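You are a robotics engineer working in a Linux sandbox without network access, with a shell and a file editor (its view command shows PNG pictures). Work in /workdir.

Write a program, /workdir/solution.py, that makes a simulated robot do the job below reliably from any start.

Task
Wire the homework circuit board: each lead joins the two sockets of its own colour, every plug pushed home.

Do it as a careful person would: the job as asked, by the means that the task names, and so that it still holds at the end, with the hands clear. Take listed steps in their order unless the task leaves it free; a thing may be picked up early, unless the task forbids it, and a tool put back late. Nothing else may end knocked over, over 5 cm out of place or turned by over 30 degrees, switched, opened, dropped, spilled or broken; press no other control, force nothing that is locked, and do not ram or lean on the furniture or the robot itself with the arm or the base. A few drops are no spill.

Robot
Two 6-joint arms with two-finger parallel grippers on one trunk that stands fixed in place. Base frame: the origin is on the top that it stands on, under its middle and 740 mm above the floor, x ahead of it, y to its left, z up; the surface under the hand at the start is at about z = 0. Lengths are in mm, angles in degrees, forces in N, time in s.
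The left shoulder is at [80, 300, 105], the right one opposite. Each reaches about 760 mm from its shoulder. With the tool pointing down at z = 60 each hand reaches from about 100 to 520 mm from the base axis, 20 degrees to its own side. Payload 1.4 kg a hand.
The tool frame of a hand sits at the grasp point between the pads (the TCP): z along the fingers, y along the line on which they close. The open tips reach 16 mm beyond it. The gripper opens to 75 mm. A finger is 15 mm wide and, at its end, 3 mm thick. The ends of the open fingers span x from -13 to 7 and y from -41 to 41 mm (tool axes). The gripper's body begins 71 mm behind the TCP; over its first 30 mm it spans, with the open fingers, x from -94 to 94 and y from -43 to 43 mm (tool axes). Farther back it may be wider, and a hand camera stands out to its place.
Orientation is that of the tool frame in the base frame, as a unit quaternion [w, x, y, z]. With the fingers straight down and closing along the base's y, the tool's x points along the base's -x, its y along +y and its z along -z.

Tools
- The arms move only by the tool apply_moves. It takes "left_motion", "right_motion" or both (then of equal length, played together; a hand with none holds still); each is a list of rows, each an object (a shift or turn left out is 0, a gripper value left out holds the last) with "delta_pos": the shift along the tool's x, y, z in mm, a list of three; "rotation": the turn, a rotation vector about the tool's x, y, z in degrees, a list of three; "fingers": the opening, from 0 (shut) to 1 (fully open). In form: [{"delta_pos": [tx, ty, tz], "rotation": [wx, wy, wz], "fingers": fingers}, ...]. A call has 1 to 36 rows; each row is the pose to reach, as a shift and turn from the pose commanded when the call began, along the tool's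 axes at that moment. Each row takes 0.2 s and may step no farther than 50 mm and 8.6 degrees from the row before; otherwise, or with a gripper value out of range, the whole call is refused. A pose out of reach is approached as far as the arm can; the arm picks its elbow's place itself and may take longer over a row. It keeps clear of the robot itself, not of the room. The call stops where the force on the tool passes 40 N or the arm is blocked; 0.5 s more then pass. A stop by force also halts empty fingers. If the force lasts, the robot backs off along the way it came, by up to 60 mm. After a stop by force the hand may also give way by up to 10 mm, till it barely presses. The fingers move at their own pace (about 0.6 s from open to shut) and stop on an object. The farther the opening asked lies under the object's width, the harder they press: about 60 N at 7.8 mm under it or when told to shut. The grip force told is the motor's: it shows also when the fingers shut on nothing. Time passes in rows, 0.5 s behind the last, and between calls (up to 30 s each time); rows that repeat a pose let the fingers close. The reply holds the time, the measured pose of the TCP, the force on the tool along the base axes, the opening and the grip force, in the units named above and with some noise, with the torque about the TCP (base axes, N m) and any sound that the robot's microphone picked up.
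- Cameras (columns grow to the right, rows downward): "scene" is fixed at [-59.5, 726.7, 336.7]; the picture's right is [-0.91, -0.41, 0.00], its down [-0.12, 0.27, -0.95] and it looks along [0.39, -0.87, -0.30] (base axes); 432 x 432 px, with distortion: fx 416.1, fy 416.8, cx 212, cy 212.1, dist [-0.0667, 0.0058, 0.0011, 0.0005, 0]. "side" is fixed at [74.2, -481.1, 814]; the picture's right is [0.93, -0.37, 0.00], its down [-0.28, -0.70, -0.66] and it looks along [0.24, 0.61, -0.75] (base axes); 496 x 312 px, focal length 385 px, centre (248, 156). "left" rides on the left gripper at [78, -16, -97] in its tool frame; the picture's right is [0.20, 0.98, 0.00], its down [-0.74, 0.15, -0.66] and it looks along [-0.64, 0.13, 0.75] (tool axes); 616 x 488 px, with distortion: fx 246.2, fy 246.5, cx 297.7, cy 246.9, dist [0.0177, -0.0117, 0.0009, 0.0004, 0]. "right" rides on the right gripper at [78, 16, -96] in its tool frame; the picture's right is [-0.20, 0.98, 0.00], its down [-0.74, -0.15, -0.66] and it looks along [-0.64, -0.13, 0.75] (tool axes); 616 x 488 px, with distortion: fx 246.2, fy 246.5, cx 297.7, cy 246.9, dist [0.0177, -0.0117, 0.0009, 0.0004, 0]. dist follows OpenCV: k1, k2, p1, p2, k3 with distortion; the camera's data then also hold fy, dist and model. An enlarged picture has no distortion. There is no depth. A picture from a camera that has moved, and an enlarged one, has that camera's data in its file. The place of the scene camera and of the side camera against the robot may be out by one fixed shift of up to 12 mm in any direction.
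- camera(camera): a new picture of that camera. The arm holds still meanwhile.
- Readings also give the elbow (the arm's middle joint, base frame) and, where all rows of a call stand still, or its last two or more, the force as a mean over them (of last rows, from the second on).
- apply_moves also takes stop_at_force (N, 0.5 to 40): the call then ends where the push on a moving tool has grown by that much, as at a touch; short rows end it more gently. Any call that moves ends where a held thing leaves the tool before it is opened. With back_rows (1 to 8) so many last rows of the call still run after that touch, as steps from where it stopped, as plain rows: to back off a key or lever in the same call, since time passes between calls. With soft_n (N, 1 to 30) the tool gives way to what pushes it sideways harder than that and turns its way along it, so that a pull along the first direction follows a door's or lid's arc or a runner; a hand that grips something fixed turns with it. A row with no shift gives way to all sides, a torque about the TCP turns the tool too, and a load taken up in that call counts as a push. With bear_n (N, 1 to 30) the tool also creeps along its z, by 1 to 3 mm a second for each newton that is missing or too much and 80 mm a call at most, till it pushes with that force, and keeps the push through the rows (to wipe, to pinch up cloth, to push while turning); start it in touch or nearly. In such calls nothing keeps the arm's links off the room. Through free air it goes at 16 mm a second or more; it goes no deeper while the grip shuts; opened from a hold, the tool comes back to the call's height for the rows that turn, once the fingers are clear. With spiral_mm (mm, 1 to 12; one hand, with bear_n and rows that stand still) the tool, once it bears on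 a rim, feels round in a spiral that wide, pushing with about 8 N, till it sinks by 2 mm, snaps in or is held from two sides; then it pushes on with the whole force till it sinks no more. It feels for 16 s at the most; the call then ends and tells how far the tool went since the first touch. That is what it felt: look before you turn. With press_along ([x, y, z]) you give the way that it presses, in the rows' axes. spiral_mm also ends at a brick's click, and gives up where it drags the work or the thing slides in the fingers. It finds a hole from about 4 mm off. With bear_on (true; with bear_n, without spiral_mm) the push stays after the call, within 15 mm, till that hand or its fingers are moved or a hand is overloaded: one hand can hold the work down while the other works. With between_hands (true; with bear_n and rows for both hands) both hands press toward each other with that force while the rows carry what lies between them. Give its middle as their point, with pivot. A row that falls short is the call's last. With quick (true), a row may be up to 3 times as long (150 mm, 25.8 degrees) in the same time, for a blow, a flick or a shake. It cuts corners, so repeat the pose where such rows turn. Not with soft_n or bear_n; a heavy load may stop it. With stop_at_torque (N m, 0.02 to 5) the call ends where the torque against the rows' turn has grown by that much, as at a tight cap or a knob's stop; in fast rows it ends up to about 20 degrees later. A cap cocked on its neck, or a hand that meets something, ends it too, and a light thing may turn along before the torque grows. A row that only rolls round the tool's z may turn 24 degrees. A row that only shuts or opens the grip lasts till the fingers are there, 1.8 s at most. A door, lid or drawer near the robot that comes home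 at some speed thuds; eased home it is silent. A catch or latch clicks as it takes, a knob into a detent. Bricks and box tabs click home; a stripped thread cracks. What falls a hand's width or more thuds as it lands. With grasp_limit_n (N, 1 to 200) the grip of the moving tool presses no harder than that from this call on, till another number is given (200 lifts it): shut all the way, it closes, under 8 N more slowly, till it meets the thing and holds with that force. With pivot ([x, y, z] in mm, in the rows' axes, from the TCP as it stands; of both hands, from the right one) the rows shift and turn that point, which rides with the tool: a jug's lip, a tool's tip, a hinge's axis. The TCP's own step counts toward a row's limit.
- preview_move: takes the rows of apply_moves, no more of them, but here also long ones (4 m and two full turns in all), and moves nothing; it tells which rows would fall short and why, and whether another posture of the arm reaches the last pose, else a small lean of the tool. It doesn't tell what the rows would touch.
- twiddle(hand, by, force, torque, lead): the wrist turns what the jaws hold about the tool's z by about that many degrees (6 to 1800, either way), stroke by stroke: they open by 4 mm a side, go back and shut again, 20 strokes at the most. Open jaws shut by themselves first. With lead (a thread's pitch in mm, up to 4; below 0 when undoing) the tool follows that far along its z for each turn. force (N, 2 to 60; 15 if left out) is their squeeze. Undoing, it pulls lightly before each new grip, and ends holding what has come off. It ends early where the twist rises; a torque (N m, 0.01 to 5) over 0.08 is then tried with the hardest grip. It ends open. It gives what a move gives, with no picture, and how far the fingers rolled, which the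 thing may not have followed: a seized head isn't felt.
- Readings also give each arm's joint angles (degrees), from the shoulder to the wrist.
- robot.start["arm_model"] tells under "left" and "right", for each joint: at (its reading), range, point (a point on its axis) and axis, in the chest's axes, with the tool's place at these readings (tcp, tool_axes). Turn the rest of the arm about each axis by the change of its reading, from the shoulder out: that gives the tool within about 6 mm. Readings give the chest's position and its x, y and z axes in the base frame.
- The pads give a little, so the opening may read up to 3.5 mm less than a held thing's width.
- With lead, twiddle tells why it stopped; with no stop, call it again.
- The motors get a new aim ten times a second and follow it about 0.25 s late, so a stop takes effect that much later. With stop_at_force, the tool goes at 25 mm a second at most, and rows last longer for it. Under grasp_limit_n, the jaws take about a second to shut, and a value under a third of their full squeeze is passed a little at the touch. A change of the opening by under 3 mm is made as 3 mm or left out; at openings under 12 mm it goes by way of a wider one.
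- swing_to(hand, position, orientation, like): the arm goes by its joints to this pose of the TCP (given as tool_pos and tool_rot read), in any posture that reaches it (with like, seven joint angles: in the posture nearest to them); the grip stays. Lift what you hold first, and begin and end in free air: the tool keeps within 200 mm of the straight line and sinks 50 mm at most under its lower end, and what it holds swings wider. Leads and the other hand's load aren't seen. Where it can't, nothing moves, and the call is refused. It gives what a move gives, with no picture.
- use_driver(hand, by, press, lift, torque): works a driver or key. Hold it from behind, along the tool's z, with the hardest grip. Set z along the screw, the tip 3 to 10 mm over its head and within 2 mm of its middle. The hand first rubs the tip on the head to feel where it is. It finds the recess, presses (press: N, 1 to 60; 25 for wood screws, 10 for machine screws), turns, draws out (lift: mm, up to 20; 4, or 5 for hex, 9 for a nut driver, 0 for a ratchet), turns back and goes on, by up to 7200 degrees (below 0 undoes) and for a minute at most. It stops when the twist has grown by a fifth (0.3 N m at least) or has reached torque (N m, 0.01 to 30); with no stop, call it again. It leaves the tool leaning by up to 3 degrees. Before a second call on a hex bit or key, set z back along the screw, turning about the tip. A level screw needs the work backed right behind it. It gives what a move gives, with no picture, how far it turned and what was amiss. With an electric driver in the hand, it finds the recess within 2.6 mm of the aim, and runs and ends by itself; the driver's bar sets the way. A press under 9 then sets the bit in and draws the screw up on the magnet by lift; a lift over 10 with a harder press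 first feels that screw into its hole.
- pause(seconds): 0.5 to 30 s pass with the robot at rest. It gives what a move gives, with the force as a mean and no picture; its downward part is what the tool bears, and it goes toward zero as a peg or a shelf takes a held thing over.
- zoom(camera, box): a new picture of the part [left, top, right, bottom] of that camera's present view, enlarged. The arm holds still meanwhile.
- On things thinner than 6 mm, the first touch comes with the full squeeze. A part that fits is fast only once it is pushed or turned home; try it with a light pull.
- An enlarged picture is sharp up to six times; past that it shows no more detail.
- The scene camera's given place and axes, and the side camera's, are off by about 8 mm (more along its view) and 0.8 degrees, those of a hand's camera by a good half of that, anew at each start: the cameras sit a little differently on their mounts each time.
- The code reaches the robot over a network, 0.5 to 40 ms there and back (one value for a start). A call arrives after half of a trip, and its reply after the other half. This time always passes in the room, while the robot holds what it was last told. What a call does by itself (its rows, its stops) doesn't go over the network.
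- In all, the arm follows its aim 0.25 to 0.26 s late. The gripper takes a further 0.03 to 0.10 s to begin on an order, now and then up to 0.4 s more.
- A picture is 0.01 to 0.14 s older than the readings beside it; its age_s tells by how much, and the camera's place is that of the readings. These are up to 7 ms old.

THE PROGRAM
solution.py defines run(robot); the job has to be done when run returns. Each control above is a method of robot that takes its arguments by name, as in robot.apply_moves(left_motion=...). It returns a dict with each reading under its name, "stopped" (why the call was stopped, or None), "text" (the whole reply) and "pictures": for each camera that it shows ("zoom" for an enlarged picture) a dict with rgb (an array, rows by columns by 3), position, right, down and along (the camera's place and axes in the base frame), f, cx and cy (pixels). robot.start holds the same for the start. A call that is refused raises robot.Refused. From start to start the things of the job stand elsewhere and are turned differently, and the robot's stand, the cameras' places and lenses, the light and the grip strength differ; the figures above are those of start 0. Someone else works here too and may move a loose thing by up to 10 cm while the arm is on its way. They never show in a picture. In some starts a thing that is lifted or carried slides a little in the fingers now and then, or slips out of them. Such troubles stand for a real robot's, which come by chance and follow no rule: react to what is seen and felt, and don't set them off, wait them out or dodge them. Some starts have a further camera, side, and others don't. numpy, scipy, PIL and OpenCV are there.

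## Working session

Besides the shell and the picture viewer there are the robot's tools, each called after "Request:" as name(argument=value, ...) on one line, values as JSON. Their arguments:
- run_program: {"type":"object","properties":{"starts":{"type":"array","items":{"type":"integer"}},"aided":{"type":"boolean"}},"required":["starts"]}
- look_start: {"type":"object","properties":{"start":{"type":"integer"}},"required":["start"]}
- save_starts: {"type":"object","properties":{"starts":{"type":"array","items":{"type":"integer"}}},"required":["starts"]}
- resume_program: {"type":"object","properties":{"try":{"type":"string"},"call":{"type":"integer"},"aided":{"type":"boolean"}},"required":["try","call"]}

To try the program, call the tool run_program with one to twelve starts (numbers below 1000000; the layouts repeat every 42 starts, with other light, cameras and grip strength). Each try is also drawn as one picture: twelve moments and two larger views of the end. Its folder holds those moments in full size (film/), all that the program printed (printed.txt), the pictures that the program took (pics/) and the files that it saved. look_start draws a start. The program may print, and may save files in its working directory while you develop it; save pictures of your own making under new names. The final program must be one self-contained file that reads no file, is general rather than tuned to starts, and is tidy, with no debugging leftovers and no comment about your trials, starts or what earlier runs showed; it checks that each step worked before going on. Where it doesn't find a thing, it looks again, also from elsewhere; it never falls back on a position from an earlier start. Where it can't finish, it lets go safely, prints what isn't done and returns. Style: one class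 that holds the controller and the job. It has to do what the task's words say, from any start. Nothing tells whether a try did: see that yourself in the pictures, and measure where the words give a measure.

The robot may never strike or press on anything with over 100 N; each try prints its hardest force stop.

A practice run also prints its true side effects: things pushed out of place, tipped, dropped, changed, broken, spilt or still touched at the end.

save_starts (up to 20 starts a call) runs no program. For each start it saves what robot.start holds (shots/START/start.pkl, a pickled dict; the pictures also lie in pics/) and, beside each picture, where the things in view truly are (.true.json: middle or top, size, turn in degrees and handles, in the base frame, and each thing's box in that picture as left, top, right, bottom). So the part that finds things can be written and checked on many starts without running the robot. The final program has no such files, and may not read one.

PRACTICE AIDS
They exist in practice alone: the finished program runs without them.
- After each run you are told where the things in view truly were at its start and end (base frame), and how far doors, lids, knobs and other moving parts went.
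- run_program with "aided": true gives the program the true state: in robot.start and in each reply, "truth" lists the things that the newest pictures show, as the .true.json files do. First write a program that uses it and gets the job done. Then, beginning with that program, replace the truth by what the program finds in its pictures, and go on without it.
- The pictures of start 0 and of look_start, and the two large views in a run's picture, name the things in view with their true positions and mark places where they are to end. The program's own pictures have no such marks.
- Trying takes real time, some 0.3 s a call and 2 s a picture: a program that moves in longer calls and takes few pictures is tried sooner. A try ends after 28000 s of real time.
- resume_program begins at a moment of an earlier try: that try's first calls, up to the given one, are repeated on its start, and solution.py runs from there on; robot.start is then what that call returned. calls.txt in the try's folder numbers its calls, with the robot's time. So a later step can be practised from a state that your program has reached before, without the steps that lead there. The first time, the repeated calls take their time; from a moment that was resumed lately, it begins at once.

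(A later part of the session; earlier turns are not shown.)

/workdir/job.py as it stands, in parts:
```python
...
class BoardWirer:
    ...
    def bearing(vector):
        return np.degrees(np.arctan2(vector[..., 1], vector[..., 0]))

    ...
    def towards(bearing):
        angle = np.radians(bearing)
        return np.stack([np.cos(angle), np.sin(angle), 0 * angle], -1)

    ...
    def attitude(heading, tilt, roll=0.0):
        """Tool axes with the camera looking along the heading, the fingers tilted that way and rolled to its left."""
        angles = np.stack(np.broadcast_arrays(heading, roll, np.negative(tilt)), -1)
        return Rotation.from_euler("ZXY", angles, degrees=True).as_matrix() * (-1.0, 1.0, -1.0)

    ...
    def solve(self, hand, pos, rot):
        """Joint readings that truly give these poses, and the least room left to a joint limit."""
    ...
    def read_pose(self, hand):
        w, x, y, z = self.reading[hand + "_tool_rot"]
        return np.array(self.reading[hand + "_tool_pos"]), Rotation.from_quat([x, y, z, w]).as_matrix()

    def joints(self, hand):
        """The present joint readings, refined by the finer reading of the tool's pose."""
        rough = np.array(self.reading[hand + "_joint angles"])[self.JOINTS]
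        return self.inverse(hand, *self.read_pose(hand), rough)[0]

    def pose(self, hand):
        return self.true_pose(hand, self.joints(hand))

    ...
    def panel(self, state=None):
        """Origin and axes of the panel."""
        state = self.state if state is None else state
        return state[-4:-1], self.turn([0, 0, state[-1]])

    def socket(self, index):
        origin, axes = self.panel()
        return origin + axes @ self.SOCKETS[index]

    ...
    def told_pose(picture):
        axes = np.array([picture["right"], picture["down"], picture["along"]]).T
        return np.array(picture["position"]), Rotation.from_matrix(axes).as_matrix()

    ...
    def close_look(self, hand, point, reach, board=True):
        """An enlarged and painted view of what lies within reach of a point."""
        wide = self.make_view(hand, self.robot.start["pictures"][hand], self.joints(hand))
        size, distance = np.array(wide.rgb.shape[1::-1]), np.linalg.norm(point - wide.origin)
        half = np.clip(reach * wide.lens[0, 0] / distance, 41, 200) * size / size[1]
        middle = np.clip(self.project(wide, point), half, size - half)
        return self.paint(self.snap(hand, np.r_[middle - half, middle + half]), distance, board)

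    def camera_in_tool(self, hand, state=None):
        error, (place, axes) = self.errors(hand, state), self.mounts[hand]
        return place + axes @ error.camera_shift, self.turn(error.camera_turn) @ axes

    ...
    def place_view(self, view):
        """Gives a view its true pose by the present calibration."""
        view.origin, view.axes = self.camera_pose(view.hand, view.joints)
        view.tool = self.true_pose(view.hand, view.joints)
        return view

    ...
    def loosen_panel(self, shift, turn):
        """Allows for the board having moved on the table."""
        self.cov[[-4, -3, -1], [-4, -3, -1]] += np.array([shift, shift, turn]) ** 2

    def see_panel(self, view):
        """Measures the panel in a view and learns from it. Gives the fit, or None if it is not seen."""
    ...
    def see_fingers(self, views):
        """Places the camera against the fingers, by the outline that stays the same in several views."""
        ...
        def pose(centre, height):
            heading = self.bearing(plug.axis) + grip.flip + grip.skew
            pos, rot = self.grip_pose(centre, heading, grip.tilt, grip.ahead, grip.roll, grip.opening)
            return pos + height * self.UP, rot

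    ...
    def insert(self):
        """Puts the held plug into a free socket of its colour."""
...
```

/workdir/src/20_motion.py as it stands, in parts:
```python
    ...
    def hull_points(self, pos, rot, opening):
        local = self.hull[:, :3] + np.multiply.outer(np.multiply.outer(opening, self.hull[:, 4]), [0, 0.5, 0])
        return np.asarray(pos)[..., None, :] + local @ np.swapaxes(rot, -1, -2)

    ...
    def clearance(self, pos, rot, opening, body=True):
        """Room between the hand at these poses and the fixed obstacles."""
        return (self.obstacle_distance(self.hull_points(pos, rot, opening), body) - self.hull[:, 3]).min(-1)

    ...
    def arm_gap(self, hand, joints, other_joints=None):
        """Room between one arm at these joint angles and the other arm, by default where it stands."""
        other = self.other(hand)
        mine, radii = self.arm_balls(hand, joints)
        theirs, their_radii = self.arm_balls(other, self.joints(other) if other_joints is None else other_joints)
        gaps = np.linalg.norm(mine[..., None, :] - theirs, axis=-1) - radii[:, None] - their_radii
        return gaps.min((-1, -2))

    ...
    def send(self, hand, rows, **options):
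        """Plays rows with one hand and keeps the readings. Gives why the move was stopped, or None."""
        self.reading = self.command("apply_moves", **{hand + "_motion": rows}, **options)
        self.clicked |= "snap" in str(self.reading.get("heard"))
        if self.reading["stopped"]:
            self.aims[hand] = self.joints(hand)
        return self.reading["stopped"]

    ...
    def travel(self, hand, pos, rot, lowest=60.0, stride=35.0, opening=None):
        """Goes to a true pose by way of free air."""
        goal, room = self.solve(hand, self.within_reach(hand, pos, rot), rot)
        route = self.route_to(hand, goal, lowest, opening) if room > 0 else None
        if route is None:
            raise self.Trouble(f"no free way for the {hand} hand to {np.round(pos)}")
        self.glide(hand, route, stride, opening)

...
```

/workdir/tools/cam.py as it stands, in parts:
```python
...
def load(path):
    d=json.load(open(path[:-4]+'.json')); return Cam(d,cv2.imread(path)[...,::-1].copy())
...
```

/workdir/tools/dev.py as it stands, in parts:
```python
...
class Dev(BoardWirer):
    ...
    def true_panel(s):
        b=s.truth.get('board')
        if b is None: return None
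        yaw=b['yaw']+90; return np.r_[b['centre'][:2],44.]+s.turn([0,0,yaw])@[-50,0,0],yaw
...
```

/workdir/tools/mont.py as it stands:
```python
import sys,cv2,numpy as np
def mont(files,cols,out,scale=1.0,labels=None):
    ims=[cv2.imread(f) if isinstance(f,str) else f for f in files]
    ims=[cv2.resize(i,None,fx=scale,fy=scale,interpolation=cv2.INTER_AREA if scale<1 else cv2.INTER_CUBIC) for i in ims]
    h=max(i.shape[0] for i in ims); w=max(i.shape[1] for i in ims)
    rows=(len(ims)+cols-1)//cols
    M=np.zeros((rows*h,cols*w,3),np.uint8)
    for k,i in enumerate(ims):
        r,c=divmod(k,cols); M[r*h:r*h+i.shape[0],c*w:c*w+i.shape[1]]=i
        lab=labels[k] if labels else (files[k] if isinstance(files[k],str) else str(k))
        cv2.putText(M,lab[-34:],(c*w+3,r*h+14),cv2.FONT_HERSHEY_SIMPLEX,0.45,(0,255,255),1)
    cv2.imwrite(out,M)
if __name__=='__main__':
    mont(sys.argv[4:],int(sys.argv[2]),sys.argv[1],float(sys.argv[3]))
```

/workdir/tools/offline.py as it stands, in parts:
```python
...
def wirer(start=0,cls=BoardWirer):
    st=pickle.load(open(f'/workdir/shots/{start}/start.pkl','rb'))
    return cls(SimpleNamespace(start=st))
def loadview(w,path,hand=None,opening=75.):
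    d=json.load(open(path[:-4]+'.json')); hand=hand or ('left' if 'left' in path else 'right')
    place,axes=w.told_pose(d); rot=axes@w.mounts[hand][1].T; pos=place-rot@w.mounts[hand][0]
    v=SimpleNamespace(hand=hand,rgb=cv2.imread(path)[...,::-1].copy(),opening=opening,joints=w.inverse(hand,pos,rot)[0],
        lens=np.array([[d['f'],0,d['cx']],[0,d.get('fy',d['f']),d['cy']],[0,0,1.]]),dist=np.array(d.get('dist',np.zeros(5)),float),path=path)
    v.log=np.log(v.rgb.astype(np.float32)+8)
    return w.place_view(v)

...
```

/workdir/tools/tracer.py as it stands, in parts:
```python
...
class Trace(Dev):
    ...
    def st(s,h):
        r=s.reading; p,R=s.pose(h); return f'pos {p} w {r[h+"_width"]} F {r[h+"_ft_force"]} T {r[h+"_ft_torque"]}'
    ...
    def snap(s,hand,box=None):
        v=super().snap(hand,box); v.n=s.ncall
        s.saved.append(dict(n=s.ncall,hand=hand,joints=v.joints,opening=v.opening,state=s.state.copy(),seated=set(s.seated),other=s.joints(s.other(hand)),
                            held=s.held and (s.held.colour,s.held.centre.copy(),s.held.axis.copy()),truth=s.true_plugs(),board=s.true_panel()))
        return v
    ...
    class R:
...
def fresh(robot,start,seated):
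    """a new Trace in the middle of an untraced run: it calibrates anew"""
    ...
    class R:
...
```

```bash
cd /workdir; cat src/40_panel.py
```

```text
    # ------------------------------------------------------------------ the panel

    def panel_outline(self):
        """Points on the rims of the discs and on the frame lines, with what is expected across them."""
        marks = []
        for index, centre in enumerate(self.SOCKETS):
            for angle in np.arange(24) * np.pi / 12:
                normal = np.array([0, np.cos(angle), np.sin(angle)])
                marks.append((centre + self.DISC_RADIUS * normal, normal, index))
            marks += [(centre + (0, across, height), self.UP, -1)
                      for across in np.linspace(-14, 14, 5) for height in self.FRAME_LINES]
        points, normals, discs = map(np.array, zip(*marks))
        contrast = [self.paint_tint(name) - self.paint_tint("panel") for name in self.SOCKET_COLOURS]
        channels = [{"yellow": 2, "blue": 0}.get(name, 1) for name in self.SOCKET_COLOURS]
        return SimpleNamespace(points=points, normals=normals, discs=discs,
                               contrast=np.array(contrast + [self.UP])[discs], channel=np.array(channels + [1])[discs])

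    def panel_guesses(self, view, distances, yaws):
        """The best places for the row of discs, by matching it on upright planes in front of the camera."""
        step = 4
        across, up = np.meshgrid(np.arange(-168.0, 169.0), np.arange(20.0, -21.0, -1))
        row = np.zeros(across.shape + (3,), np.float32) + self.paint_tint("panel")
        for centre, name in zip(self.SOCKETS, self.SOCKET_COLOURS):
            row[np.hypot(across + centre[1], up) < self.DISC_RADIUS] = self.paint_tint(name)
        row = cv2.GaussianBlur(row, (0, 0), step / 2)[::step, ::step].copy()
        image = cv2.GaussianBlur(self.tint(view.log), (0, 0), 1)
        across, up = np.meshgrid(np.arange(-480, 481, step), np.arange(64, -65, -step))
        plane = np.stack([0 * across, -across, up], -1)
        guesses = []
        for yaw in yaws:
            axes = self.turn([0, 0, yaw])
            for distance in distances:
                points = np.r_[view.origin[:2], self.SOCKET_HEIGHT] + (plane + (distance, 0, 0)) @ axes.T
                scores = cv2.matchTemplate(self.sample(image, self.project(view, points)), row, cv2.TM_CCOEFF_NORMED)
                _, score, _, (column, line) = cv2.minMaxLoc(scores)
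                guesses.append((score, points[line + row.shape[0] // 2, column + row.shape[1] // 2], axes))
        return [guess[1:] for guess in sorted(guesses, key=lambda guess: -guess[0])[:6]]

    def panel_edges(self, view, origin, axes, reach):
        """Seeks each outline point within reach of its place; gives which were found, and their rays."""
        outline, gap = self.outline, 6
        offsets = np.arange(-reach - 2, reach + 2.01, 0.25)
        points = (outline.points[:, None] + offsets[:, None] * outline.normals[:, None]) @ axes.T + origin
        pixels = self.pixels(view, points)
        found = (self.inside(view, pixels) & (points[..., 2] > 20)).all(1)
        logs, rows = self.sample(view.log, pixels), np.arange(len(points))
        grey = logs[rows, :, outline.channel]
        inner, outer = self.tint(logs[:, :-2 * gap]), self.tint(logs[:, 2 * gap:])
        pale = (np.abs(outer[..., 0]) < 0.35) & (np.abs(outer[..., 1] + 0.1) < 0.45)
        size = np.linalg.norm(outline.contrast, axis=1, keepdims=True)
        along = ((inner - outer) * outline.contrast[:, None]).sum(-1) / size
        right_colour = (along > 0.8 * np.linalg.norm(inner - outer, axis=-1)) & (along > 0.25 * size)
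        rise = np.exp(grey[:, gap + 2:2 - gap]) - np.exp(grey[:, gap - 2:-gap - 2])
        before, middle, after = grey[:, :-2 * gap], grey[:, gap:-gap], grey[:, 2 * gap:]
        dark_line = (np.minimum(before, after) - middle > 0.04) & (np.abs(before - after) < 0.25)
        scores = pale * np.where(outline.discs[:, None] >= 0, right_colour * rise,
                                 dark_line * ((before + after) / 2 - middle))
        peak, best = scores.argmax(1), scores.max(1)
        close = np.abs(np.arange(scores.shape[1]) - peak[:, None]) <= gap
        weights = np.maximum(scores - 0.6 * best[:, None], 0) * close
        offset = weights @ offsets[gap:-gap] / (weights.sum(1) + 1e-9)
        found &= (best > 0) & (peak > 0) & (peak < scores.shape[1] - 1)
        return found, (outline.points + offset[:, None] * outline.normals) @ axes.T + origin

    def fit_panel(self, view, origin, axes):
        """Fits the panel's pose in the camera's frame, from a guess in the base frame."""
        outline, pivot = self.outline, np.array([0.0, 0.0, 150.0])
        origin, axes = (origin - view.origin) @ view.axes, view.axes.T @ axes
        prior = np.diag(np.r_[[15.0] * 3, [3.0] * 3] ** -2)

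        def moved(change):
            turn = self.turn(change[3:])
            return turn @ (origin - pivot) + pivot + change[:3], turn @ axes

        def misses(change, rays, chosen):
            centre, frame = moved(change)
            eye, rays, discs = -centre @ frame, rays[chosen] @ frame, outline.discs[chosen]
            hits = eye - rays * eye[0] / rays[:, :1]
            return np.where(discs >= 0, np.linalg.norm(hits - self.SOCKETS[discs], axis=1) - self.DISC_RADIUS,
                            hits[:, 2] - outline.points[chosen, 2])

        change = np.zeros(6)
        for reach in (8.0, 5.0, 3.0, 1.5):
            found, rays = self.panel_edges(view, *moved(change), reach)
            chosen = found & ((outline.discs >= 0) | (reach <= 3))
            if chosen.sum() < 20:
                return None
            for step in range(5):
                miss, jac = self.jacobian(lambda c: misses(c, rays, chosen), change)
                weights = 4 / (1 + (miss / max(0.3, reach / (2 + step))) ** 2) ** 2
                information = jac.T @ (jac * weights[:, None])
                change -= np.linalg.solve(information + prior, jac.T @ (weights * miss) + prior @ change)
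        good = np.flatnonzero(chosen)[np.abs(misses(change, rays, chosen)) < 0.6]
        rims = np.bincount(outline.discs[good] + 1, minlength=9)[1:]
        if (rims >= 10).sum() < 2 or len(good) < max(45, 0.6 * chosen.sum()):
            return None
        centre, frame = moved(change)
        return SimpleNamespace(origin=centre, axes=frame, pivot=pivot, support=len(good), rims=rims,
                               cov=np.linalg.inv(information / 2 + prior))

    def search_panel(self, view):
        """Finds the panel anywhere in a view; three discs must be there, as two colours occur twice."""
        fits = [self.fit_panel(view, *guess)
                for guess in self.panel_guesses(view, 110 * 1.04 ** np.arange(40), range(-42, 43, 6))]
        fits = [fit for fit in fits if fit and (fit.rims >= 10).sum() >= 3]
        return max(fits, key=lambda fit: fit.support, default=None)

    # ------------------------------------------------------------------ calibration

    def absorb(self, mismatch, noise):
        """Updates the calibration and the panel's pose so that a mismatch goes toward zero."""
        state = self.state
        for _ in range(2):
            miss, jac = self.jacobian(mismatch, state)
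            gain = self.cov @ jac.T @ np.linalg.inv(jac @ self.cov @ jac.T + noise)
            state = self.state - gain @ (miss + jac @ (self.state - state))
        self.state, self.cov = state, self.cov - gain @ jac @ self.cov

    def loosen_panel(self, shift, turn):
        """Allows for the board having moved on the table."""
        self.cov[[-4, -3, -1], [-4, -3, -1]] += np.array([shift, shift, turn]) ** 2

    def see_panel(self, view):
        """Measures the panel in a view and learns from it. Gives the fit, or None if it is not seen."""
        fit = self.fit_panel(view, *self.panel()) if self.board_known else None
        if fit is None or fit.support < 90:
            fit = max(filter(None, [fit, self.search_panel(view)]), key=lambda f: f.support, default=None)
        self.panel_seen = fit is not None
        if fit is None:
            return None

        def mismatch(state):
            eye, eye_axes = self.camera_pose(view.hand, view.joints, state)
            origin, axes = self.panel(state)
            turn = eye_axes.T @ axes @ fit.axes.T
            shift = (origin - eye) @ eye_axes - fit.pivot - turn @ (fit.origin - fit.pivot)
            return np.r_[shift, self.turn_vector(turn)]

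        noise = fit.cov + np.diag(np.r_[[0.8] * 3, [0.25] * 3] ** 2)
        miss, jac = self.jacobian(mismatch, self.state)
        if not self.board_known or miss @ np.linalg.solve(jac @ self.cov @ jac.T + noise, miss) > 30:
            seen = view.origin + view.axes @ fit.origin
            self.state[[-4, -3, -1]] = *seen[:2], self.bearing(view.axes @ fit.axes[:, 0])
            self.loosen_panel(50.0, 10.0)
        self.absorb(mismatch, noise)
        self.board_known = True
        self.place_view(view)
        return fit

    def see_fingers(self, views):
        """Places the camera against the fingers, by the outline that stays the same in several views."""
        view = views[0]
        corners = self.FINGER_OUTLINE + (0, view.opening / 2, 0)
        pieces = [a + (b - a) * (np.arange(count)[:, None] + 0.5) / count
                  for a, b, count in zip(corners, corners[1:], (14, 6, 2, 12, 6))]
        ways = np.repeat(self.unit(np.diff(corners, axis=0)), [len(piece) for piece in pieces], axis=0)
        points = np.vstack(pieces + [piece * (1, -1, 1) for piece in pieces])
        ways = np.vstack([ways, ways * (-1, 1, -1)])
        greys = [cv2.GaussianBlur(seen.log.mean(-1), (0, 0), 0.7) for seen in views]
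        slopes = np.median(np.gradient(greys, axis=(2, 1)), axis=1).transpose(1, 2, 0).astype(np.float32)

        def expected(state, shift=0.0):
            place, axes = self.camera_in_tool(view.hand, state)
            return self.pixels(view, (points + shift - place) @ axes)

        normals = self.unit(expected(self.state, 0.1 * ways) - expected(self.state))[:, ::-1] * (1, -1)
        axes, steps = self.camera_in_tool(view.hand)[1], np.arange(-10, 10.1, 0.5)
        shifts = np.array([axes @ (x, y, z) for x in steps for y in steps for z in (-6, -3, 0, 3, 6)])
        trials = expected(self.state, shifts[:, None])
        pixels = trials[np.minimum((self.sample(slopes, trials) * normals).sum(-1), 0.08).sum(-1).argmax()]
        offsets = np.arange(-2.5, 2.51, 0.25)
        rise = (self.sample(slopes, pixels[:, None] + offsets[:, None] * normals[:, None]) * normals[:, None]).sum(-1)
        weights = np.maximum(rise - 0.6 * rise.max(1, keepdims=True), 0) + 1e-9
        edges = pixels + (weights @ offsets / weights.sum(1))[:, None] * normals
        clear = rise.max(1) > 0.03
        if clear.mean() < 0.7:
            return False
        self.absorb(lambda state: ((expected(state) - edges) * normals).sum(1)[clear], np.eye(clear.sum()) * 0.8 ** 2)
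        return True

    def find_board(self, hand):
        """Looks for the board from one high place after another."""
        side = 1 if hand == "left" else -1
        for x, y, z, heading in ((250, 150, 215, -8), (210, 60, 200, 5), (230, 260, 215, -25), (190, 200, 190, 0)):
            pos = np.array([x, side * y, z], float)
            self.travel(hand, pos, self.attitude(side * heading + (side < 0) * 12, 36), lowest=150.0)
            view = self.snap(hand)
            if self.see_panel(view):
                return view
        raise self.Trouble("the board is not to be seen")

    def confirm_board(self):
        """Seeks the board afresh if the latest look did not show it."""
        if not self.panel_seen:
            hand = min(self.HANDS, key=self.parked)
            self.park(self.other(hand))
            self.find_board(hand)

    def calibrate(self, hand):
        """Views the panel in varied postures to learn the arm's joint offsets and the camera's place."""
        side = 1 if hand == "left" else -1
        views = [self.find_board(hand)]
        # Each stand: distance in front of the panel, place along it, height, heading and tilt.
        stands = [(130, -60, 130, 10, 15), (100, -40, 110, 35, 38), (150, 110, 120, -35, 8),
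                  (90, 120, 110, -25, 42), (110, 40, 90, 0, 30), (160, 0, 150, 30, 25)]
        for ahead, along, height, heading, tilt in stands:
            origin, axes = self.panel()
            rot = self.attitude(self.state[-1] + side * heading, tilt)
            for nearer in range(0, 200, 25):
                pos = origin * (1, 1, 0) + axes @ (-ahead, side * (along + nearer), height)
                if self.solve(hand, pos, rot)[1] > 4 and self.clearance(pos, rot, self.FULL_OPENING) > 25:
                    self.travel(hand, pos, rot)
                    views.append(self.snap(hand))
                    self.see_panel(views[-1])
                    break
        if len(views) < 3 or not self.see_fingers(views):
            raise self.Trouble(f"the {hand} camera does not show its fingers")

    def leave_start(self, hand):
        """Rises clear of anything on the table, then draws back."""
        pos, rot = self.pose(hand)
        self.move(hand, np.r_[pos[:2], 142.0], rot @ self.turn([0, -3, 0]), opening=self.FULL_OPENING)
        self.move(hand, np.array([pos[0] - 40, pos[1], 185.0]), self.attitude(0, 12), stride=25.0)
```

```bash
cd /workdir; cat tools/offline.py tools/dev.py; cat runs/071_start227/pics/437_zoom.json; ls shots | tr '\n' ' '; grep -l "holds the" runs/*/printed.txt runs/*/trace.txt | tr '\n' ' '
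```

```text
"""replay saved pictures as views"""
import sys,glob,json,pickle,cv2,numpy as np
sys.path.insert(0,'/workdir'); sys.path.insert(0,'/workdir/tools')
from types import SimpleNamespace
from job import BoardWirer
np.set_printoptions(precision=1,suppress=True,linewidth=170)
def wirer(start=0,cls=BoardWirer):
    st=pickle.load(open(f'/workdir/shots/{start}/start.pkl','rb'))
    return cls(SimpleNamespace(start=st))
def loadview(w,path,hand=None,opening=75.):
    d=json.load(open(path[:-4]+'.json')); hand=hand or ('left' if 'left' in path else 'right')
    place,axes=w.told_pose(d); rot=axes@w.mounts[hand][1].T; pos=place-rot@w.mounts[hand][0]
    v=SimpleNamespace(hand=hand,rgb=cv2.imread(path)[...,::-1].copy(),opening=opening,joints=w.inverse(hand,pos,rot)[0],
        lens=np.array([[d['f'],0,d['cx']],[0,d.get('fy',d['f']),d['cy']],[0,0,1.]]),dist=np.array(d.get('dist',np.zeros(5)),float),path=path)
    v.log=np.log(v.rgb.astype(np.float32)+8)
    return w.place_view(v)

def replay(run):
    """the views of a traced run, in order: gives (wirer, list of (record, path))"""
    start=int(run.split('start')[-1]); w=wirer(0)
    try: w=BoardWirer(SimpleNamespace(start=pickle.load(open(f'/workdir/runs/{run}/points.pkl','rb'))[0]['start']))
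    except Exception: w=wirer(start)
    recs=pickle.load(open(f'/workdir/runs/{run}/views.pkl','rb'))
    files=sorted((f for f in glob.glob(f'/workdir/runs/{run}/pics/*.png') if not f.split('/')[-1].startswith('000_')),key=lambda f:int(f.split('/')[-1].split('_')[0]))
    if int(run[:3])<22:
        for r in recs: r['state']=convert(w,r['state'])
    return w,{r['n']:(r,f) for r,f in zip(recs,files)}
def restore(w,rec,path):
    w.state=rec['state'].copy(); w.seated=set(rec['seated']); w.board_known=True
    v=loadview(w,path,rec['hand'],rec['opening']); v.joints=rec['joints']; w.place_view(v)
    w.joints=lambda h,rec=rec: rec['joints'] if h==rec['hand'] else rec['other']
    return v
def draw(w,v,im,c,a,col):
    P,_=w.silhouette(c,a,v.origin)
    for u in w.project(v,P): cv2.circle(im,(int(round(u[0])),int(round(u[1]))),2,col,-1)
    u=w.project(v,c+30*a); cv2.drawMarker(im,(int(u[0]),int(u[1])),col,cv2.MARKER_CROSS,12,1)

def convert(w,st):
    st=st.copy()
    for i,h in enumerate(w.HANDS): st[i*18+15:i*18+18]+=np.radians(st[i*18:i*18+6])@w.chains[h].levers
    return st
"""dev helpers (not part of the final program)"""
import sys, time, pickle, traceback
import numpy as np
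sys.path.insert(0,'/workdir'); sys.path.insert(0,'/workdir/tools')
np.set_printoptions(precision=1,suppress=True,linewidth=170)
from job import BoardWirer
class Dev(BoardWirer):
    def __init__(s,robot):
        s.truth={}; s.views=[]; s.ncall=0
        outer=s
        class Wrap:
            start=robot.start; Refused=robot.Refused
            def __getattr__(w,name):
                f=getattr(robot,name)
                def g(**k):
                    outer.ncall+=1
                    r=f(**k); outer.note(r); return r
                return g
        s.note(robot.start)
        super().__init__(Wrap())
    def note(s,r):
        if 'truth' in r and r['truth']:
            t=r['truth']; t=t['things'] if isinstance(t,dict) else t
            s.last_truth=t
            for th in t:
                if 'circuit board' in th['name']: s.truth['board']=th
    def true_panel(s):
        b=s.truth.get('board')
        if b is None: return None
        yaw=b['yaw']+90; return np.r_[b['centre'][:2],44.]+s.turn([0,0,yaw])@[-50,0,0],yaw
    def true_plugs(s):
        out=[]
        for th in getattr(s,'last_truth',[]):
            if 'banana' in th['name']:
                d=s.towards(np.array(th['yaw']+90.)); out.append((th['name'].split()[0],np.array(th['centre'])-4*d,d,th['tilt']))
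        return out
    def report(s,tag=''):
        tp=s.true_panel(); sd=np.sqrt(np.diag(s.cov))
        print(f'[{s.ncall}] {tag} panel',s.state[-4:],'sd',sd[-4:],'true',tp)
        for i,h in enumerate(s.HANDS):
            b=s.state[i*18:i*18+18]; print('   ',h,'off',b[:6],'cam',b[6:9],b[9:12],'sag',b[12:15],'base',b[15:18],'| sd',sd[i*18:i*18+12])
{"position": [365.9, 147.8, 170.9], "right": [0.6877, -0.711, 0.1466], "down": [-0.685, -0.5686, 0.4555], "along": [-0.2405, -0.4136, -0.8781], "f": 1366.5, "cx": 342.3, "cy": 448.1, "age_s": 0.031}0 1 10 11 12 13 14 148 15 16 17 18 19 2 20 21 22 23 24 25 26 27 28 29 3 31 38 4 5 6 7 8 9 runs/037_start54/printed.txt runs/038_start65/printed.txt runs/038_start66/printed.txt runs/038_start69/printed.txt runs/039_start65/printed.txt runs/040_start66/printed.txt runs/058_start38/printed.txt runs/060_start38/printed.txt runs/062_start157/printed.txt runs/062_start163/printed.txt runs/065_start163/printed.txt runs/066_start196/printed.txt runs/066_start205/printed.txt runs/068_start205/printed.txt runs/071_start226/printed.txt runs/071_start227/printed.txt runs/071_start232/printed.txt runs/038_start65/trace.txt runs/038_start69/trace.txt runs/039_start65/trace.txt runs/040_start66/trace.txt runs/058_start38/trace.txt runs/060_start38/trace.txt runs/066_start196/trace.txt runs/066_start205/trace.txt runs/068_start205/trace.txt 
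```

Request:
save_starts(starts=[224,227,233])

```text
shots/224: start.pkl, pics/000_scene.true.json, pics/000_right.true.json, pics/000_left.true.json, pics/000_side.true.json
shots/227: start.pkl, pics/000_scene.true.json, pics/000_right.true.json, pics/000_left.true.json, pics/000_side.true.json
shots/233: start.pkl, pics/000_scene.true.json, pics/000_right.true.json, pics/000_left.true.json, pics/000_side.true.json
```

```bash
cd /workdir; cat > tools/rebuild.py <<'F'
"""rebuild.py RUN LASTPIC: calibration of an untraced run from its wide pictures -> runs/RUN/cal_LASTPIC.pkl"""
import sys; sys.path.insert(0,'/workdir/tools')
from offline import *
run,last=sys.argv[1],int(sys.argv[2]); w=wirer(int(run.split('start')[-1]))
num=lambda f:int(f.split('/')[-1].split('_')[0])
files=sorted((f for f in glob.glob(f'/workdir/runs/{run}/pics/*.png') if 0<num(f)<=last and 'zoom' not in f),key=num)
first={'left':[],'right':[]}; done=set(); prev=None
for f in files:
    v=loadview(w,f,'left' if f.endswith('left.png') else 'right')
    for h in w.HANDS:
        if h not in done and first[h] and (v.hand!=h or len(first[h])==7): print(h,'fingers',w.see_fingers(first[h])); done.add(h)
    if v.hand in done: w.loosen_panel(2.,.7)
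    else: first[v.hand].append(v)
    w.place_view(v); fit=w.see_panel(v); print(num(f),v.hand,fit and fit.support,w.state[-4:],v.tool[0])
pickle.dump(dict(state=w.state,cov=w.cov),open(f'/workdir/runs/{run}/cal_{last}.pkl','wb'))
F
python tools/rebuild.py 071_start227 437 | tail -5
cat >> tools/tracer.py <<'F'

def rebuilt(robot,run,last,seated):
    """a Trace in the middle of an untraced run, with the calibration from tools/rebuild.py"""
    s=fresh(robot,int(run.split('start')[-1]),seated)
    s.__dict__.update(pickle.load(open(f'/workdir/runs/{run}/cal_{last}.pkl','rb')))
    s.board_known=s.panel_seen=True; s.calibrated=set(s.HANDS); s.gaps={i:0.0 for i in seated}
    return s
F
python - <<'F'
import sys; sys.path.insert(0,'/workdir/tools')
from offline import *
w=wirer(227); w.__dict__.update(pickle.load(open('runs/071_start227/cal_437.pkl','rb'))); w.board_known=True; w.seated={1,3,7}
o,A=w.panel()
for n in ('435_zoom','437_zoom','478_left','488_left','497_left','502_left','520_left'):
    v=loadview(w,f'runs/071_start227/pics/{n}.png','left'); P,R=v.tool
    print(n,P,'from socket 4',(P-w.socket(3))@A,'heading',w.bearing(R[:,1])-90-w.state[-1],'tilt',np.degrees(np.arccos(-R[2,2])))
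F
```

```text
352 right 208 [406.2  94.3  44.1  11.9] [342.4 182.   60.2]
382 left 201 [402.9  94.5  44.1  12.8] [365.9 187.7 140. ]
385 left 206 [402.8  94.6  44.1  12.8] [264.6 154.5 149.9]
425 left 149 [402.3  94.5  44.1  12.8] [286.2 215.3 151.1]
429 left 145 [401.9  94.8  44.1  12.7] [339.3  77.8 148.5]
435_zoom [345.2 112.8  63.7] from socket 4 [-51.4   9.6  19.6] heading -160.8932448480902 tilt 11.957775345429315
437_zoom [347.7 111.1  53.1] from socket 4 [-49.3   7.3   9. ] heading -161.17711890867466 tilt 13.87520126237343
478_left [358.9 109.6 144.4] from socket 4 [-38.7   3.4 100.3] heading 31.59944498591628 tilt 4.158928837324456
488_left [291.9 432.1 144.9] from socket 4 [-33.2 332.7 100.8] heading 1.84804424169495 tilt 2.827459294432522
497_left [273.  166.4 144.4] from socket 4 [-110.    77.7  100.3] heading 4.089479040359706 tilt 7.676476989380186
502_left [301.4 -30.6 147.3] from socket 4 [-125.6 -120.8  103.2] heading 2.3149900781600223 tilt 4.361128067264591
520_left [248.9 150.9 214.9] from socket 4 [-136.9   67.9  170.8] heading -20.09627397427208 tilt 35.73586151342359
```

```bash
cd /workdir; cat > tools/look.py <<'F'
"""dev: look at a point with the other hand"""
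import numpy as np
def look_at(w,hand,point,bearings,dist=150,tilts=(35,50,60),reach=45):
    for b in bearings:
        done=False
        for tilt in tilts:
            for d in (dist,dist+40,dist+80):
                rot=w.attitude(b,tilt); cam,ax=w.camera_in_tool(hand)
                for pitch in (20,35,50):
                    eye=point-d*(w.towards(np.array(float(b)))*np.cos(np.radians(pitch))-w.UP*np.sin(np.radians(pitch)))
                    pos=eye-rot@cam; j,room=w.solve(hand,pos,rot)
                    if room>3 and pos[2]>45 and w.clearance(pos,rot,75.)>15 and w.arm_gap(hand,j)>15 and (w.hull_points(pos,rot,75.)[:,2]-w.hull[:,3]).min()>12:
                        try: w.travel(hand,pos,rot,opening=75.)
                        except w.Trouble as t: print(t); continue
                        w.close_look(hand,point,reach); print('looked',b,tilt,d,pitch); done=True; break
                if done: break
            if done: break
F
cat > solution.py <<'F'
import sys; sys.path.insert(0,'/workdir/tools')
from tracer import *
from look import *
def run(robot):
    w=rebuilt(robot,'071_start227',437,{1,3,7})
    print(w.st('left')); o,A=w.panel(); P,R=w.pose('left'); print('from socket',(P-w.socket(3))@A)
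    for cam in ('scene','side'):
        d=w.robot.camera(camera=cam)['pictures'][cam]; pl,ax=w.told_pose(d); c=(P-pl)@ax; u=np.array([d['cx'],d['cy']])+d['f']*c[:2]/c[2]
        w.robot.zoom(camera=cam,box=[int(u[0]-40),int(u[1]-36),int(u[0]+40),int(u[1]+36)])
    w.snap('left'); w.close_look('left',P,40.)
    look_at(w,'right',P,(100,70,40),dist=200)
    print(w.true_panel())
F
```

```text
(no output)
```

Request:
resume_program(try="071_start227", call=408, aided=true)

```text
start 227: the program ran to its end; ended at 580 s after 6 calls; force stops 0; side effects: circuit board is still touched; circuit black lead is still touched; picture: runs/073_start227/film.png
truly, at the start (base frame, mm): yellow test lead middle [256.0, 170.0, 3.0]; yellow banana plug middle [160.0, 258.0, 6.0], turned 38.0 degrees; yellow banana plug middle [191.0, 283.0, 6.0], turned 38.0 degrees; blue test lead middle [244.0, 25.0, 5.0]; blue banana plug middle [218.0, 167.0, 7.0], turned 8.0 degrees; blue banana plug middle [276.0, 130.0, 6.0], turned 5.0 degrees; red test lead middle [260.0, -165.0, 5.0]; red banana plug middle [143.0, -180.0, 6.0], turned 88.0 degrees; red banana plug middle [145.0, -139.0, 6.0], turned 88.0 degrees; black test lead middle [278.0, 162.0, 5.0]; black banana plug middle [288.0, 282.0, 6.0], turned -14.0 degrees; black banana plug middle [327.0, 272.0, 6.0], turned -13.0 degrees; homework circuit board middle [449.0, 105.0, 62.0], turned -77.0 degrees; yellow fish t-shirt middle [426.0, 628.0, 32.0], its own corners (two of the hem, then the upper outer ends) [[408.0, 619.0, 21.0], [429.0, 613.0, 1.0], [445.0, 688.0, 1.0], [450.0, 523.0, 8.0]], the middle of its top edge [488.0, 624.0, 1.0], 19% lying open
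truly, at the end (base frame, mm): yellow test lead middle [240.0, 145.0, 5.0]; yellow banana plug middle [166.0, 255.0, 6.0], turned 25.0 degrees; yellow banana plug middle [204.0, 267.0, 6.0], turned 24.0 degrees; blue test lead middle [244.0, 112.0, 18.0]; blue banana plug middle [368.0, 192.0, 45.0], turned -76.0 degrees; blue banana plug middle [348.0, 115.0, 6.0], turned 110.0 degrees; red test lead middle [260.0, -165.0, 5.0]; red banana plug middle [143.0, -180.0, 6.0], turned 88.0 degrees; red banana plug middle [145.0, -139.0, 6.0], turned 88.0 degrees; black test lead middle [331.0, 32.0, 23.0]; black banana plug middle [423.0, -48.0, 45.0], turned 102.0 degrees; black banana plug middle [386.0, 112.0, 45.0], turned -77.0 degrees; homework circuit board middle [449.0, 105.0, 62.0], turned -77.0 degrees
pos [372.3 159.3  38.8] w 24.1 F [-1.0, -1.2, 3.7] T [-0.05, 0.05, 0.0]
from socket [-14.7  49.   -5.3]
(array([400.3,  93.8,  44. ]), 13.0)
```

```bash
cd /workdir; cp solution.py /tmp/exp1.py; cp runs/job_071.py solution.py; ls runs | grep 072; ls runs/072*/pics
```

```text
ls: cannot access 'runs/072*/pics': No such file or directory
```

```bash
cd /workdir; ls runs/073_start227/pics | grep png; cat runs/073_start227/calls.txt; P=runs/073_start227/pics; python tools/mont.py viz/a.png 3 1 $(ls $P/*.png)
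```

```text
455_scene.png
456_zoom.png
457_side.png
458_zoom.png
459_left.png
460_zoom.png
1 1.2 s apply_moves
2 2.3 s apply_moves
3 3.2 s apply_moves
4 4.3 s apply_moves
5 6.4 s apply_moves
6 9.2 s apply_moves
7 9.2 s camera
8 14.0 s apply_moves
9 14.0 s camera
10 16.4 s apply_moves
11 16.4 s camera
12 20.0 s apply_moves
13 20.0 s camera
14 22.4 s apply_moves
15 22.4 s camera
16 24.8 s apply_moves
17 24.8 s camera
18 27.2 s apply_moves
19 27.2 s camera
20 31.4 s apply_moves
21 34.3 s apply_moves
22 34.3 s camera
23 38.6 s apply_moves
24 38.6 s camera
25 41.0 s apply_moves
26 41.0 s camera
27 44.6 s apply_moves
28 44.6 s camera
29 47.0 s apply_moves
30 47.0 s camera
31 49.4 s apply_moves
32 49.4 s camera
33 51.8 s apply_moves
34 51.8 s camera
35 55.1 s apply_moves
36 59.4 s apply_moves
37 59.4 s camera
38 63.8 s apply_moves
39 67.7 s apply_moves
40 67.7 s camera
41 70.7 s apply_moves
42 70.7 s camera
43 73.4 s apply_moves
44 73.4 s camera
45 73.9 s zoom
46 74.3 s zoom
47 83.9 s apply_moves
48 83.9 s zoom
49 85.4 s apply_moves
50 85.4 s zoom
51 86.7 s apply_moves
52 87.4 s apply_moves
53 88.1 s apply_moves
54 89.7 s apply_moves
55 90.6 s apply_moves
56 91.5 s apply_moves
57 92.4 s apply_moves
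58 93.7 s apply_moves
59 95.0 s apply_moves
60 96.1 s apply_moves
61 97.2 s apply_moves
62 98.3 s apply_moves
63 99.7 s apply_moves
64 100.6 s apply_moves
65 102.3 s apply_moves
66 103.0 s apply_moves
67 103.7 s apply_moves
68 104.8 s apply_moves
69 106.1 s apply_moves
70 108.1 s apply_moves
71 111.4 s apply_moves
72 111.4 s camera
73 112.2 s zoom
74 116.0 s apply_moves
75 116.7 s apply_moves
76 117.6 s apply_moves
77 118.5 s apply_moves
78 119.2 s apply_moves
79 120.2 s apply_moves
80 121.5 s apply_moves
81 126.6 s apply_moves
82 126.6 s zoom
83 128.5 s apply_moves
84 128.5 s zoom
85 129.8 s apply_moves
86 130.5 s apply_moves
87 131.2 s apply_moves
88 132.1 s apply_moves
89 132.8 s apply_moves
90 133.6 s apply_moves
91 134.3 s apply_moves
92 135.0 s apply_moves
93 135.9 s apply_moves
94 136.8 s apply_moves
95 137.5 s apply_moves
96 138.2 s apply_moves
97 139.8 s apply_moves
98 140.7 s apply_moves
99 141.6 s apply_moves
100 142.5 s apply_moves
101 143.8 s apply_moves
102 143.8 s zoom
103 147.1 s apply_moves
104 149.0 s apply_moves
105 150.3 s apply_moves
106 150.3 s zoom
107 150.5 s camera
108 154.7 s apply_moves
109 154.7 s camera
110 155.7 s apply_moves
111 156.8 s apply_moves
112 157.5 s apply_moves
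113 158.2 s apply_moves
114 159.9 s apply_moves
115 161.2 s apply_moves
116 162.5 s apply_moves
117 165.4 s apply_moves
118 165.4 s zoom
119 165.6 s camera
120 166.6 s apply_moves
121 166.6 s zoom
122 166.8 s camera
123 169.0 s apply_moves
124 169.0 s camera
125 173.9 s apply_moves
126 178.9 s apply_moves
127 183.6 s apply_moves
128 187.7 s apply_moves
129 189.6 s apply_moves
130 190.7 s apply_moves
131 193.6 s apply_moves
132 194.6 s apply_moves
133 195.7 s apply_moves
134 199.6 s apply_moves
135 200.5 s apply_moves
136 201.6 s apply_moves
137 202.6 s apply_moves
138 203.5 s apply_moves
139 204.2 s apply_moves
140 205.2 s apply_moves
141 206.1 s apply_moves
142 207.1 s apply_moves
143 208.0 s apply_moves
144 208.9 s apply_moves
145 209.8 s apply_moves
146 211.1 s apply_moves
147 215.2 s apply_moves
148 215.2 s camera
149 215.3 s zoom
150 217.8 s apply_moves
151 217.8 s camera
152 218.3 s zoom
153 222.5 s apply_moves
154 227.6 s apply_moves
155 230.3 s apply_moves
156 230.3 s zoom
157 231.7 s apply_moves
158 231.7 s zoom
159 233.0 s apply_moves
160 233.7 s apply_moves
161 234.4 s apply_moves
162 236.1 s apply_moves
163 237.1 s apply_moves
164 238.0 s apply_moves
165 238.9 s apply_moves
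166 240.0 s apply_moves
167 240.0 s zoom
168 242.4 s apply_moves
169 243.3 s apply_moves
170 244.4 s apply_moves
171 245.5 s apply_moves
172 246.6 s apply_moves
173 247.7 s apply_moves
174 249.0 s apply_moves
175 249.0 s zoom
176 249.2 s camera
177 253.9 s apply_moves
178 253.9 s camera
179 255.1 s apply_moves
180 256.2 s apply_moves
181 256.9 s apply_moves
182 257.6 s apply_moves
183 259.4 s apply_moves
184 261.0 s apply_moves
185 262.3 s apply_moves
186 265.2 s apply_moves
187 265.2 s zoom
188 265.4 s camera
189 266.6 s apply_moves
190 266.6 s zoom
191 266.8 s camera
192 268.9 s apply_moves
193 268.9 s camera
194 273.9 s apply_moves
195 278.8 s apply_moves
196 283.5 s apply_moves
197 287.9 s apply_moves
198 291.8 s apply_moves
199 294.1 s apply_moves
200 294.8 s apply_moves
201 295.7 s apply_moves
202 298.8 s apply_moves
203 299.7 s apply_moves
204 300.9 s apply_moves
205 305.0 s apply_moves
206 305.9 s apply_moves
207 307.1 s apply_moves
208 308.3 s apply_moves
209 309.4 s apply_moves
210 311.1 s apply_moves
211 311.1 s camera
212 311.2 s zoom
213 312.6 s apply_moves
214 313.3 s apply_moves
215 314.2 s apply_moves
216 315.2 s apply_moves
217 315.9 s apply_moves
218 316.8 s apply_moves
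219 318.3 s apply_moves
220 322.0 s apply_moves
221 322.0 s camera
222 322.7 s zoom
223 323.1 s zoom
224 328.7 s apply_moves
225 333.8 s apply_moves
226 335.5 s apply_moves
227 335.5 s zoom
228 337.1 s apply_moves
229 337.1 s zoom
230 338.6 s apply_moves
231 339.3 s apply_moves
232 340.0 s apply_moves
233 342.4 s apply_moves
234 343.3 s apply_moves
235 344.2 s apply_moves
236 345.2 s apply_moves
237 346.5 s apply_moves
238 346.5 s zoom
239 347.6 s apply_moves
240 348.3 s apply_moves
241 349.1 s apply_moves
242 352.5 s preview_move
243 353.9 s apply_moves
244 355.2 s apply_moves
245 356.1 s apply_moves
246 357.6 s apply_moves
247 358.3 s apply_moves
248 359.0 s apply_moves
249 360.1 s apply_moves
250 361.2 s apply_moves
251 362.5 s apply_moves
252 363.2 s apply_moves
253 364.1 s apply_moves
254 364.8 s apply_moves
255 365.7 s apply_moves
256 366.4 s apply_moves
257 367.3 s apply_moves
258 368.2 s apply_moves
259 369.1 s apply_moves
260 370.1 s apply_moves
261 371.4 s apply_moves
262 375.1 s apply_moves
263 375.1 s camera
264 376.1 s zoom
265 381.5 s apply_moves
266 383.0 s apply_moves
267 383.0 s camera
268 384.5 s zoom
269 389.8 s apply_moves
270 390.7 s apply_moves
271 390.7 s camera
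272 395.6 s apply_moves
273 400.7 s apply_moves
274 402.0 s apply_moves
275 402.0 s zoom
276 403.6 s apply_moves
277 403.6 s zoom
278 404.9 s apply_moves
279 405.6 s apply_moves
280 406.3 s apply_moves
281 407.2 s apply_moves
282 407.9 s apply_moves
283 408.7 s apply_moves
284 409.4 s apply_moves
285 411.1 s apply_moves
286 412.0 s apply_moves
287 412.9 s apply_moves
288 413.8 s apply_moves
289 415.1 s apply_moves
290 415.1 s zoom
291 418.5 s apply_moves
292 420.3 s apply_moves
293 422.2 s apply_moves
294 422.2 s zoom
295 422.4 s camera
296 427.4 s apply_moves
297 427.4 s camera
298 428.3 s apply_moves
299 429.4 s apply_moves
300 430.2 s apply_moves
301 430.9 s apply_moves
302 432.2 s apply_moves
303 433.3 s apply_moves
304 434.4 s apply_moves
305 437.3 s apply_moves
306 437.3 s zoom
307 437.5 s camera
308 438.5 s apply_moves
309 438.5 s zoom
310 438.6 s camera
311 441.0 s apply_moves
312 441.0 s camera
313 446.0 s apply_moves
314 450.9 s apply_moves
315 455.6 s apply_moves
316 459.9 s apply_moves
317 464.1 s apply_moves
318 466.4 s apply_moves
319 467.1 s apply_moves
320 468.2 s apply_moves
321 470.7 s apply_moves
322 471.6 s apply_moves
323 472.7 s apply_moves
324 477.3 s apply_moves
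325 478.2 s apply_moves
326 479.3 s apply_moves
327 480.6 s apply_moves
328 481.5 s apply_moves
329 482.4 s apply_moves
330 483.1 s apply_moves
331 484.1 s apply_moves
332 484.8 s apply_moves
333 485.7 s apply_moves
334 486.6 s apply_moves
335 487.5 s apply_moves
336 488.5 s apply_moves
337 489.4 s apply_moves
338 490.7 s apply_moves
339 494.2 s apply_moves
340 494.2 s camera
341 494.3 s zoom
342 496.6 s apply_moves
343 496.6 s camera
344 497.3 s zoom
345 502.0 s apply_moves
346 507.4 s apply_moves
347 508.7 s apply_moves
348 508.7 s zoom
349 510.5 s apply_moves
350 510.5 s zoom
351 511.8 s apply_moves
352 512.5 s apply_moves
353 513.3 s apply_moves
354 514.6 s apply_moves
355 515.5 s apply_moves
356 516.4 s apply_moves
357 517.3 s apply_moves
358 519.6 s apply_moves
359 523.3 s apply_moves
360 524.6 s apply_moves
361 525.5 s apply_moves
362 527.0 s apply_moves
363 527.8 s apply_moves
364 528.5 s apply_moves
365 529.6 s apply_moves
366 530.7 s apply_moves
367 531.9 s apply_moves
368 532.6 s apply_moves
369 533.4 s apply_moves
370 534.3 s apply_moves
371 535.0 s apply_moves
372 536.0 s apply_moves
373 536.7 s apply_moves
374 537.6 s apply_moves
375 538.5 s apply_moves
376 539.4 s apply_moves
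377 540.5 s apply_moves
378 541.4 s apply_moves
379 542.7 s apply_moves
380 545.4 s apply_moves
381 545.4 s camera
382 546.0 s zoom
383 546.4 s zoom
384 550.8 s apply_moves
385 550.8 s camera
386 550.9 s zoom
387 554.4 s preview_move
388 559.8 s apply_moves
389 562.7 s apply_moves
390 562.7 s zoom
391 564.0 s apply_moves
392 564.0 s zoom
393 565.9 s apply_moves
394 566.6 s apply_moves
395 567.4 s apply_moves
396 568.3 s apply_moves
397 569.0 s apply_moves
398 569.7 s apply_moves
399 570.4 s apply_moves
400 571.3 s apply_moves
401 572.1 s apply_moves
402 572.8 s apply_moves
403 573.5 s apply_moves
404 575.2 s apply_moves
405 576.5 s apply_moves
406 577.8 s apply_moves
407 578.9 s apply_moves
408 580.0 s apply_moves
409 580.1 s camera
410 580.1 s zoom
411 580.1 s camera
412 580.1 s zoom
413 580.1 s camera
414 580.1 s zoom
```

View /workdir/viz/a.png

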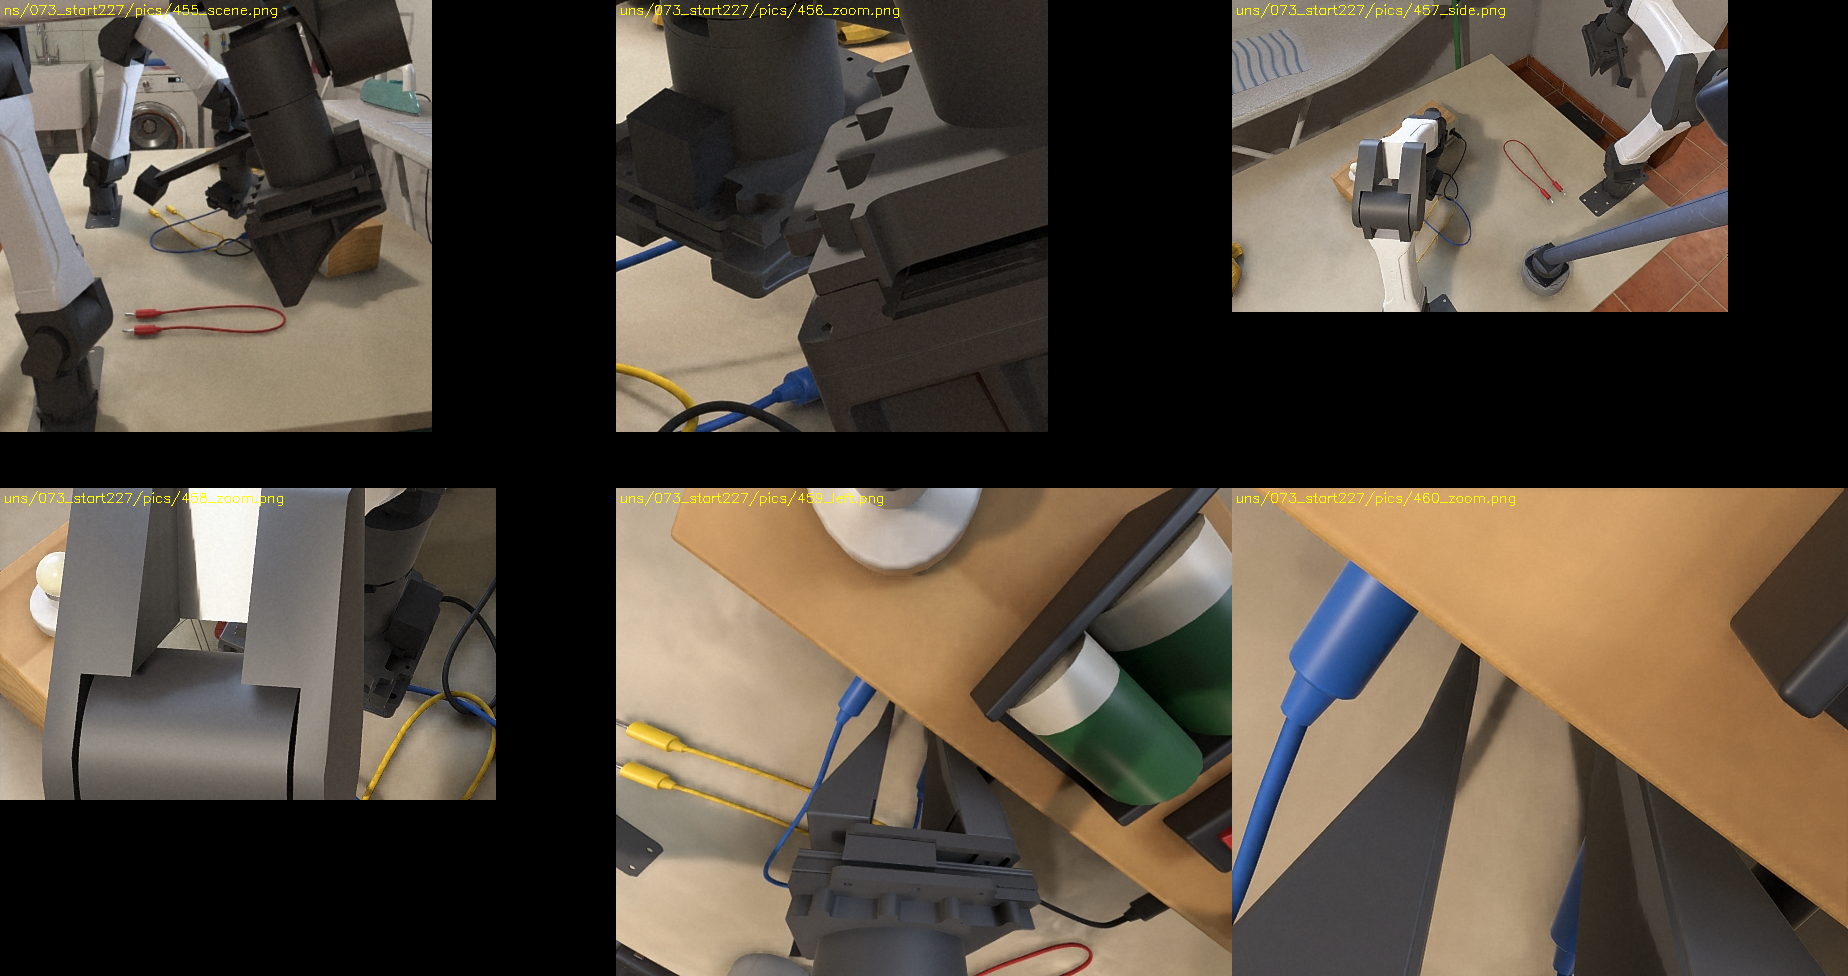

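```bash
cd /workdir; cat > solution.py <<'F'
import sys; sys.path.insert(0,'/workdir/tools')
from tracer import *
from look import *
def run(robot):
    w=rebuilt(robot,'071_start227',437,{1,3,7})
    print(robot.start['text'][:900])
    print(w.joints('left'), w.chains['left'].limits.T)
    o,A=w.panel()
    for k in range(6):
        P,R=w.pose('left')
        w.send('left',[{'delta_pos':((12*w.UP)@w.read_pose('left')[1]).tolist()}]*2)
        print(w.st('left'),w.true_panel())
        w.snap('left')
F
```

```text
(no output)
```

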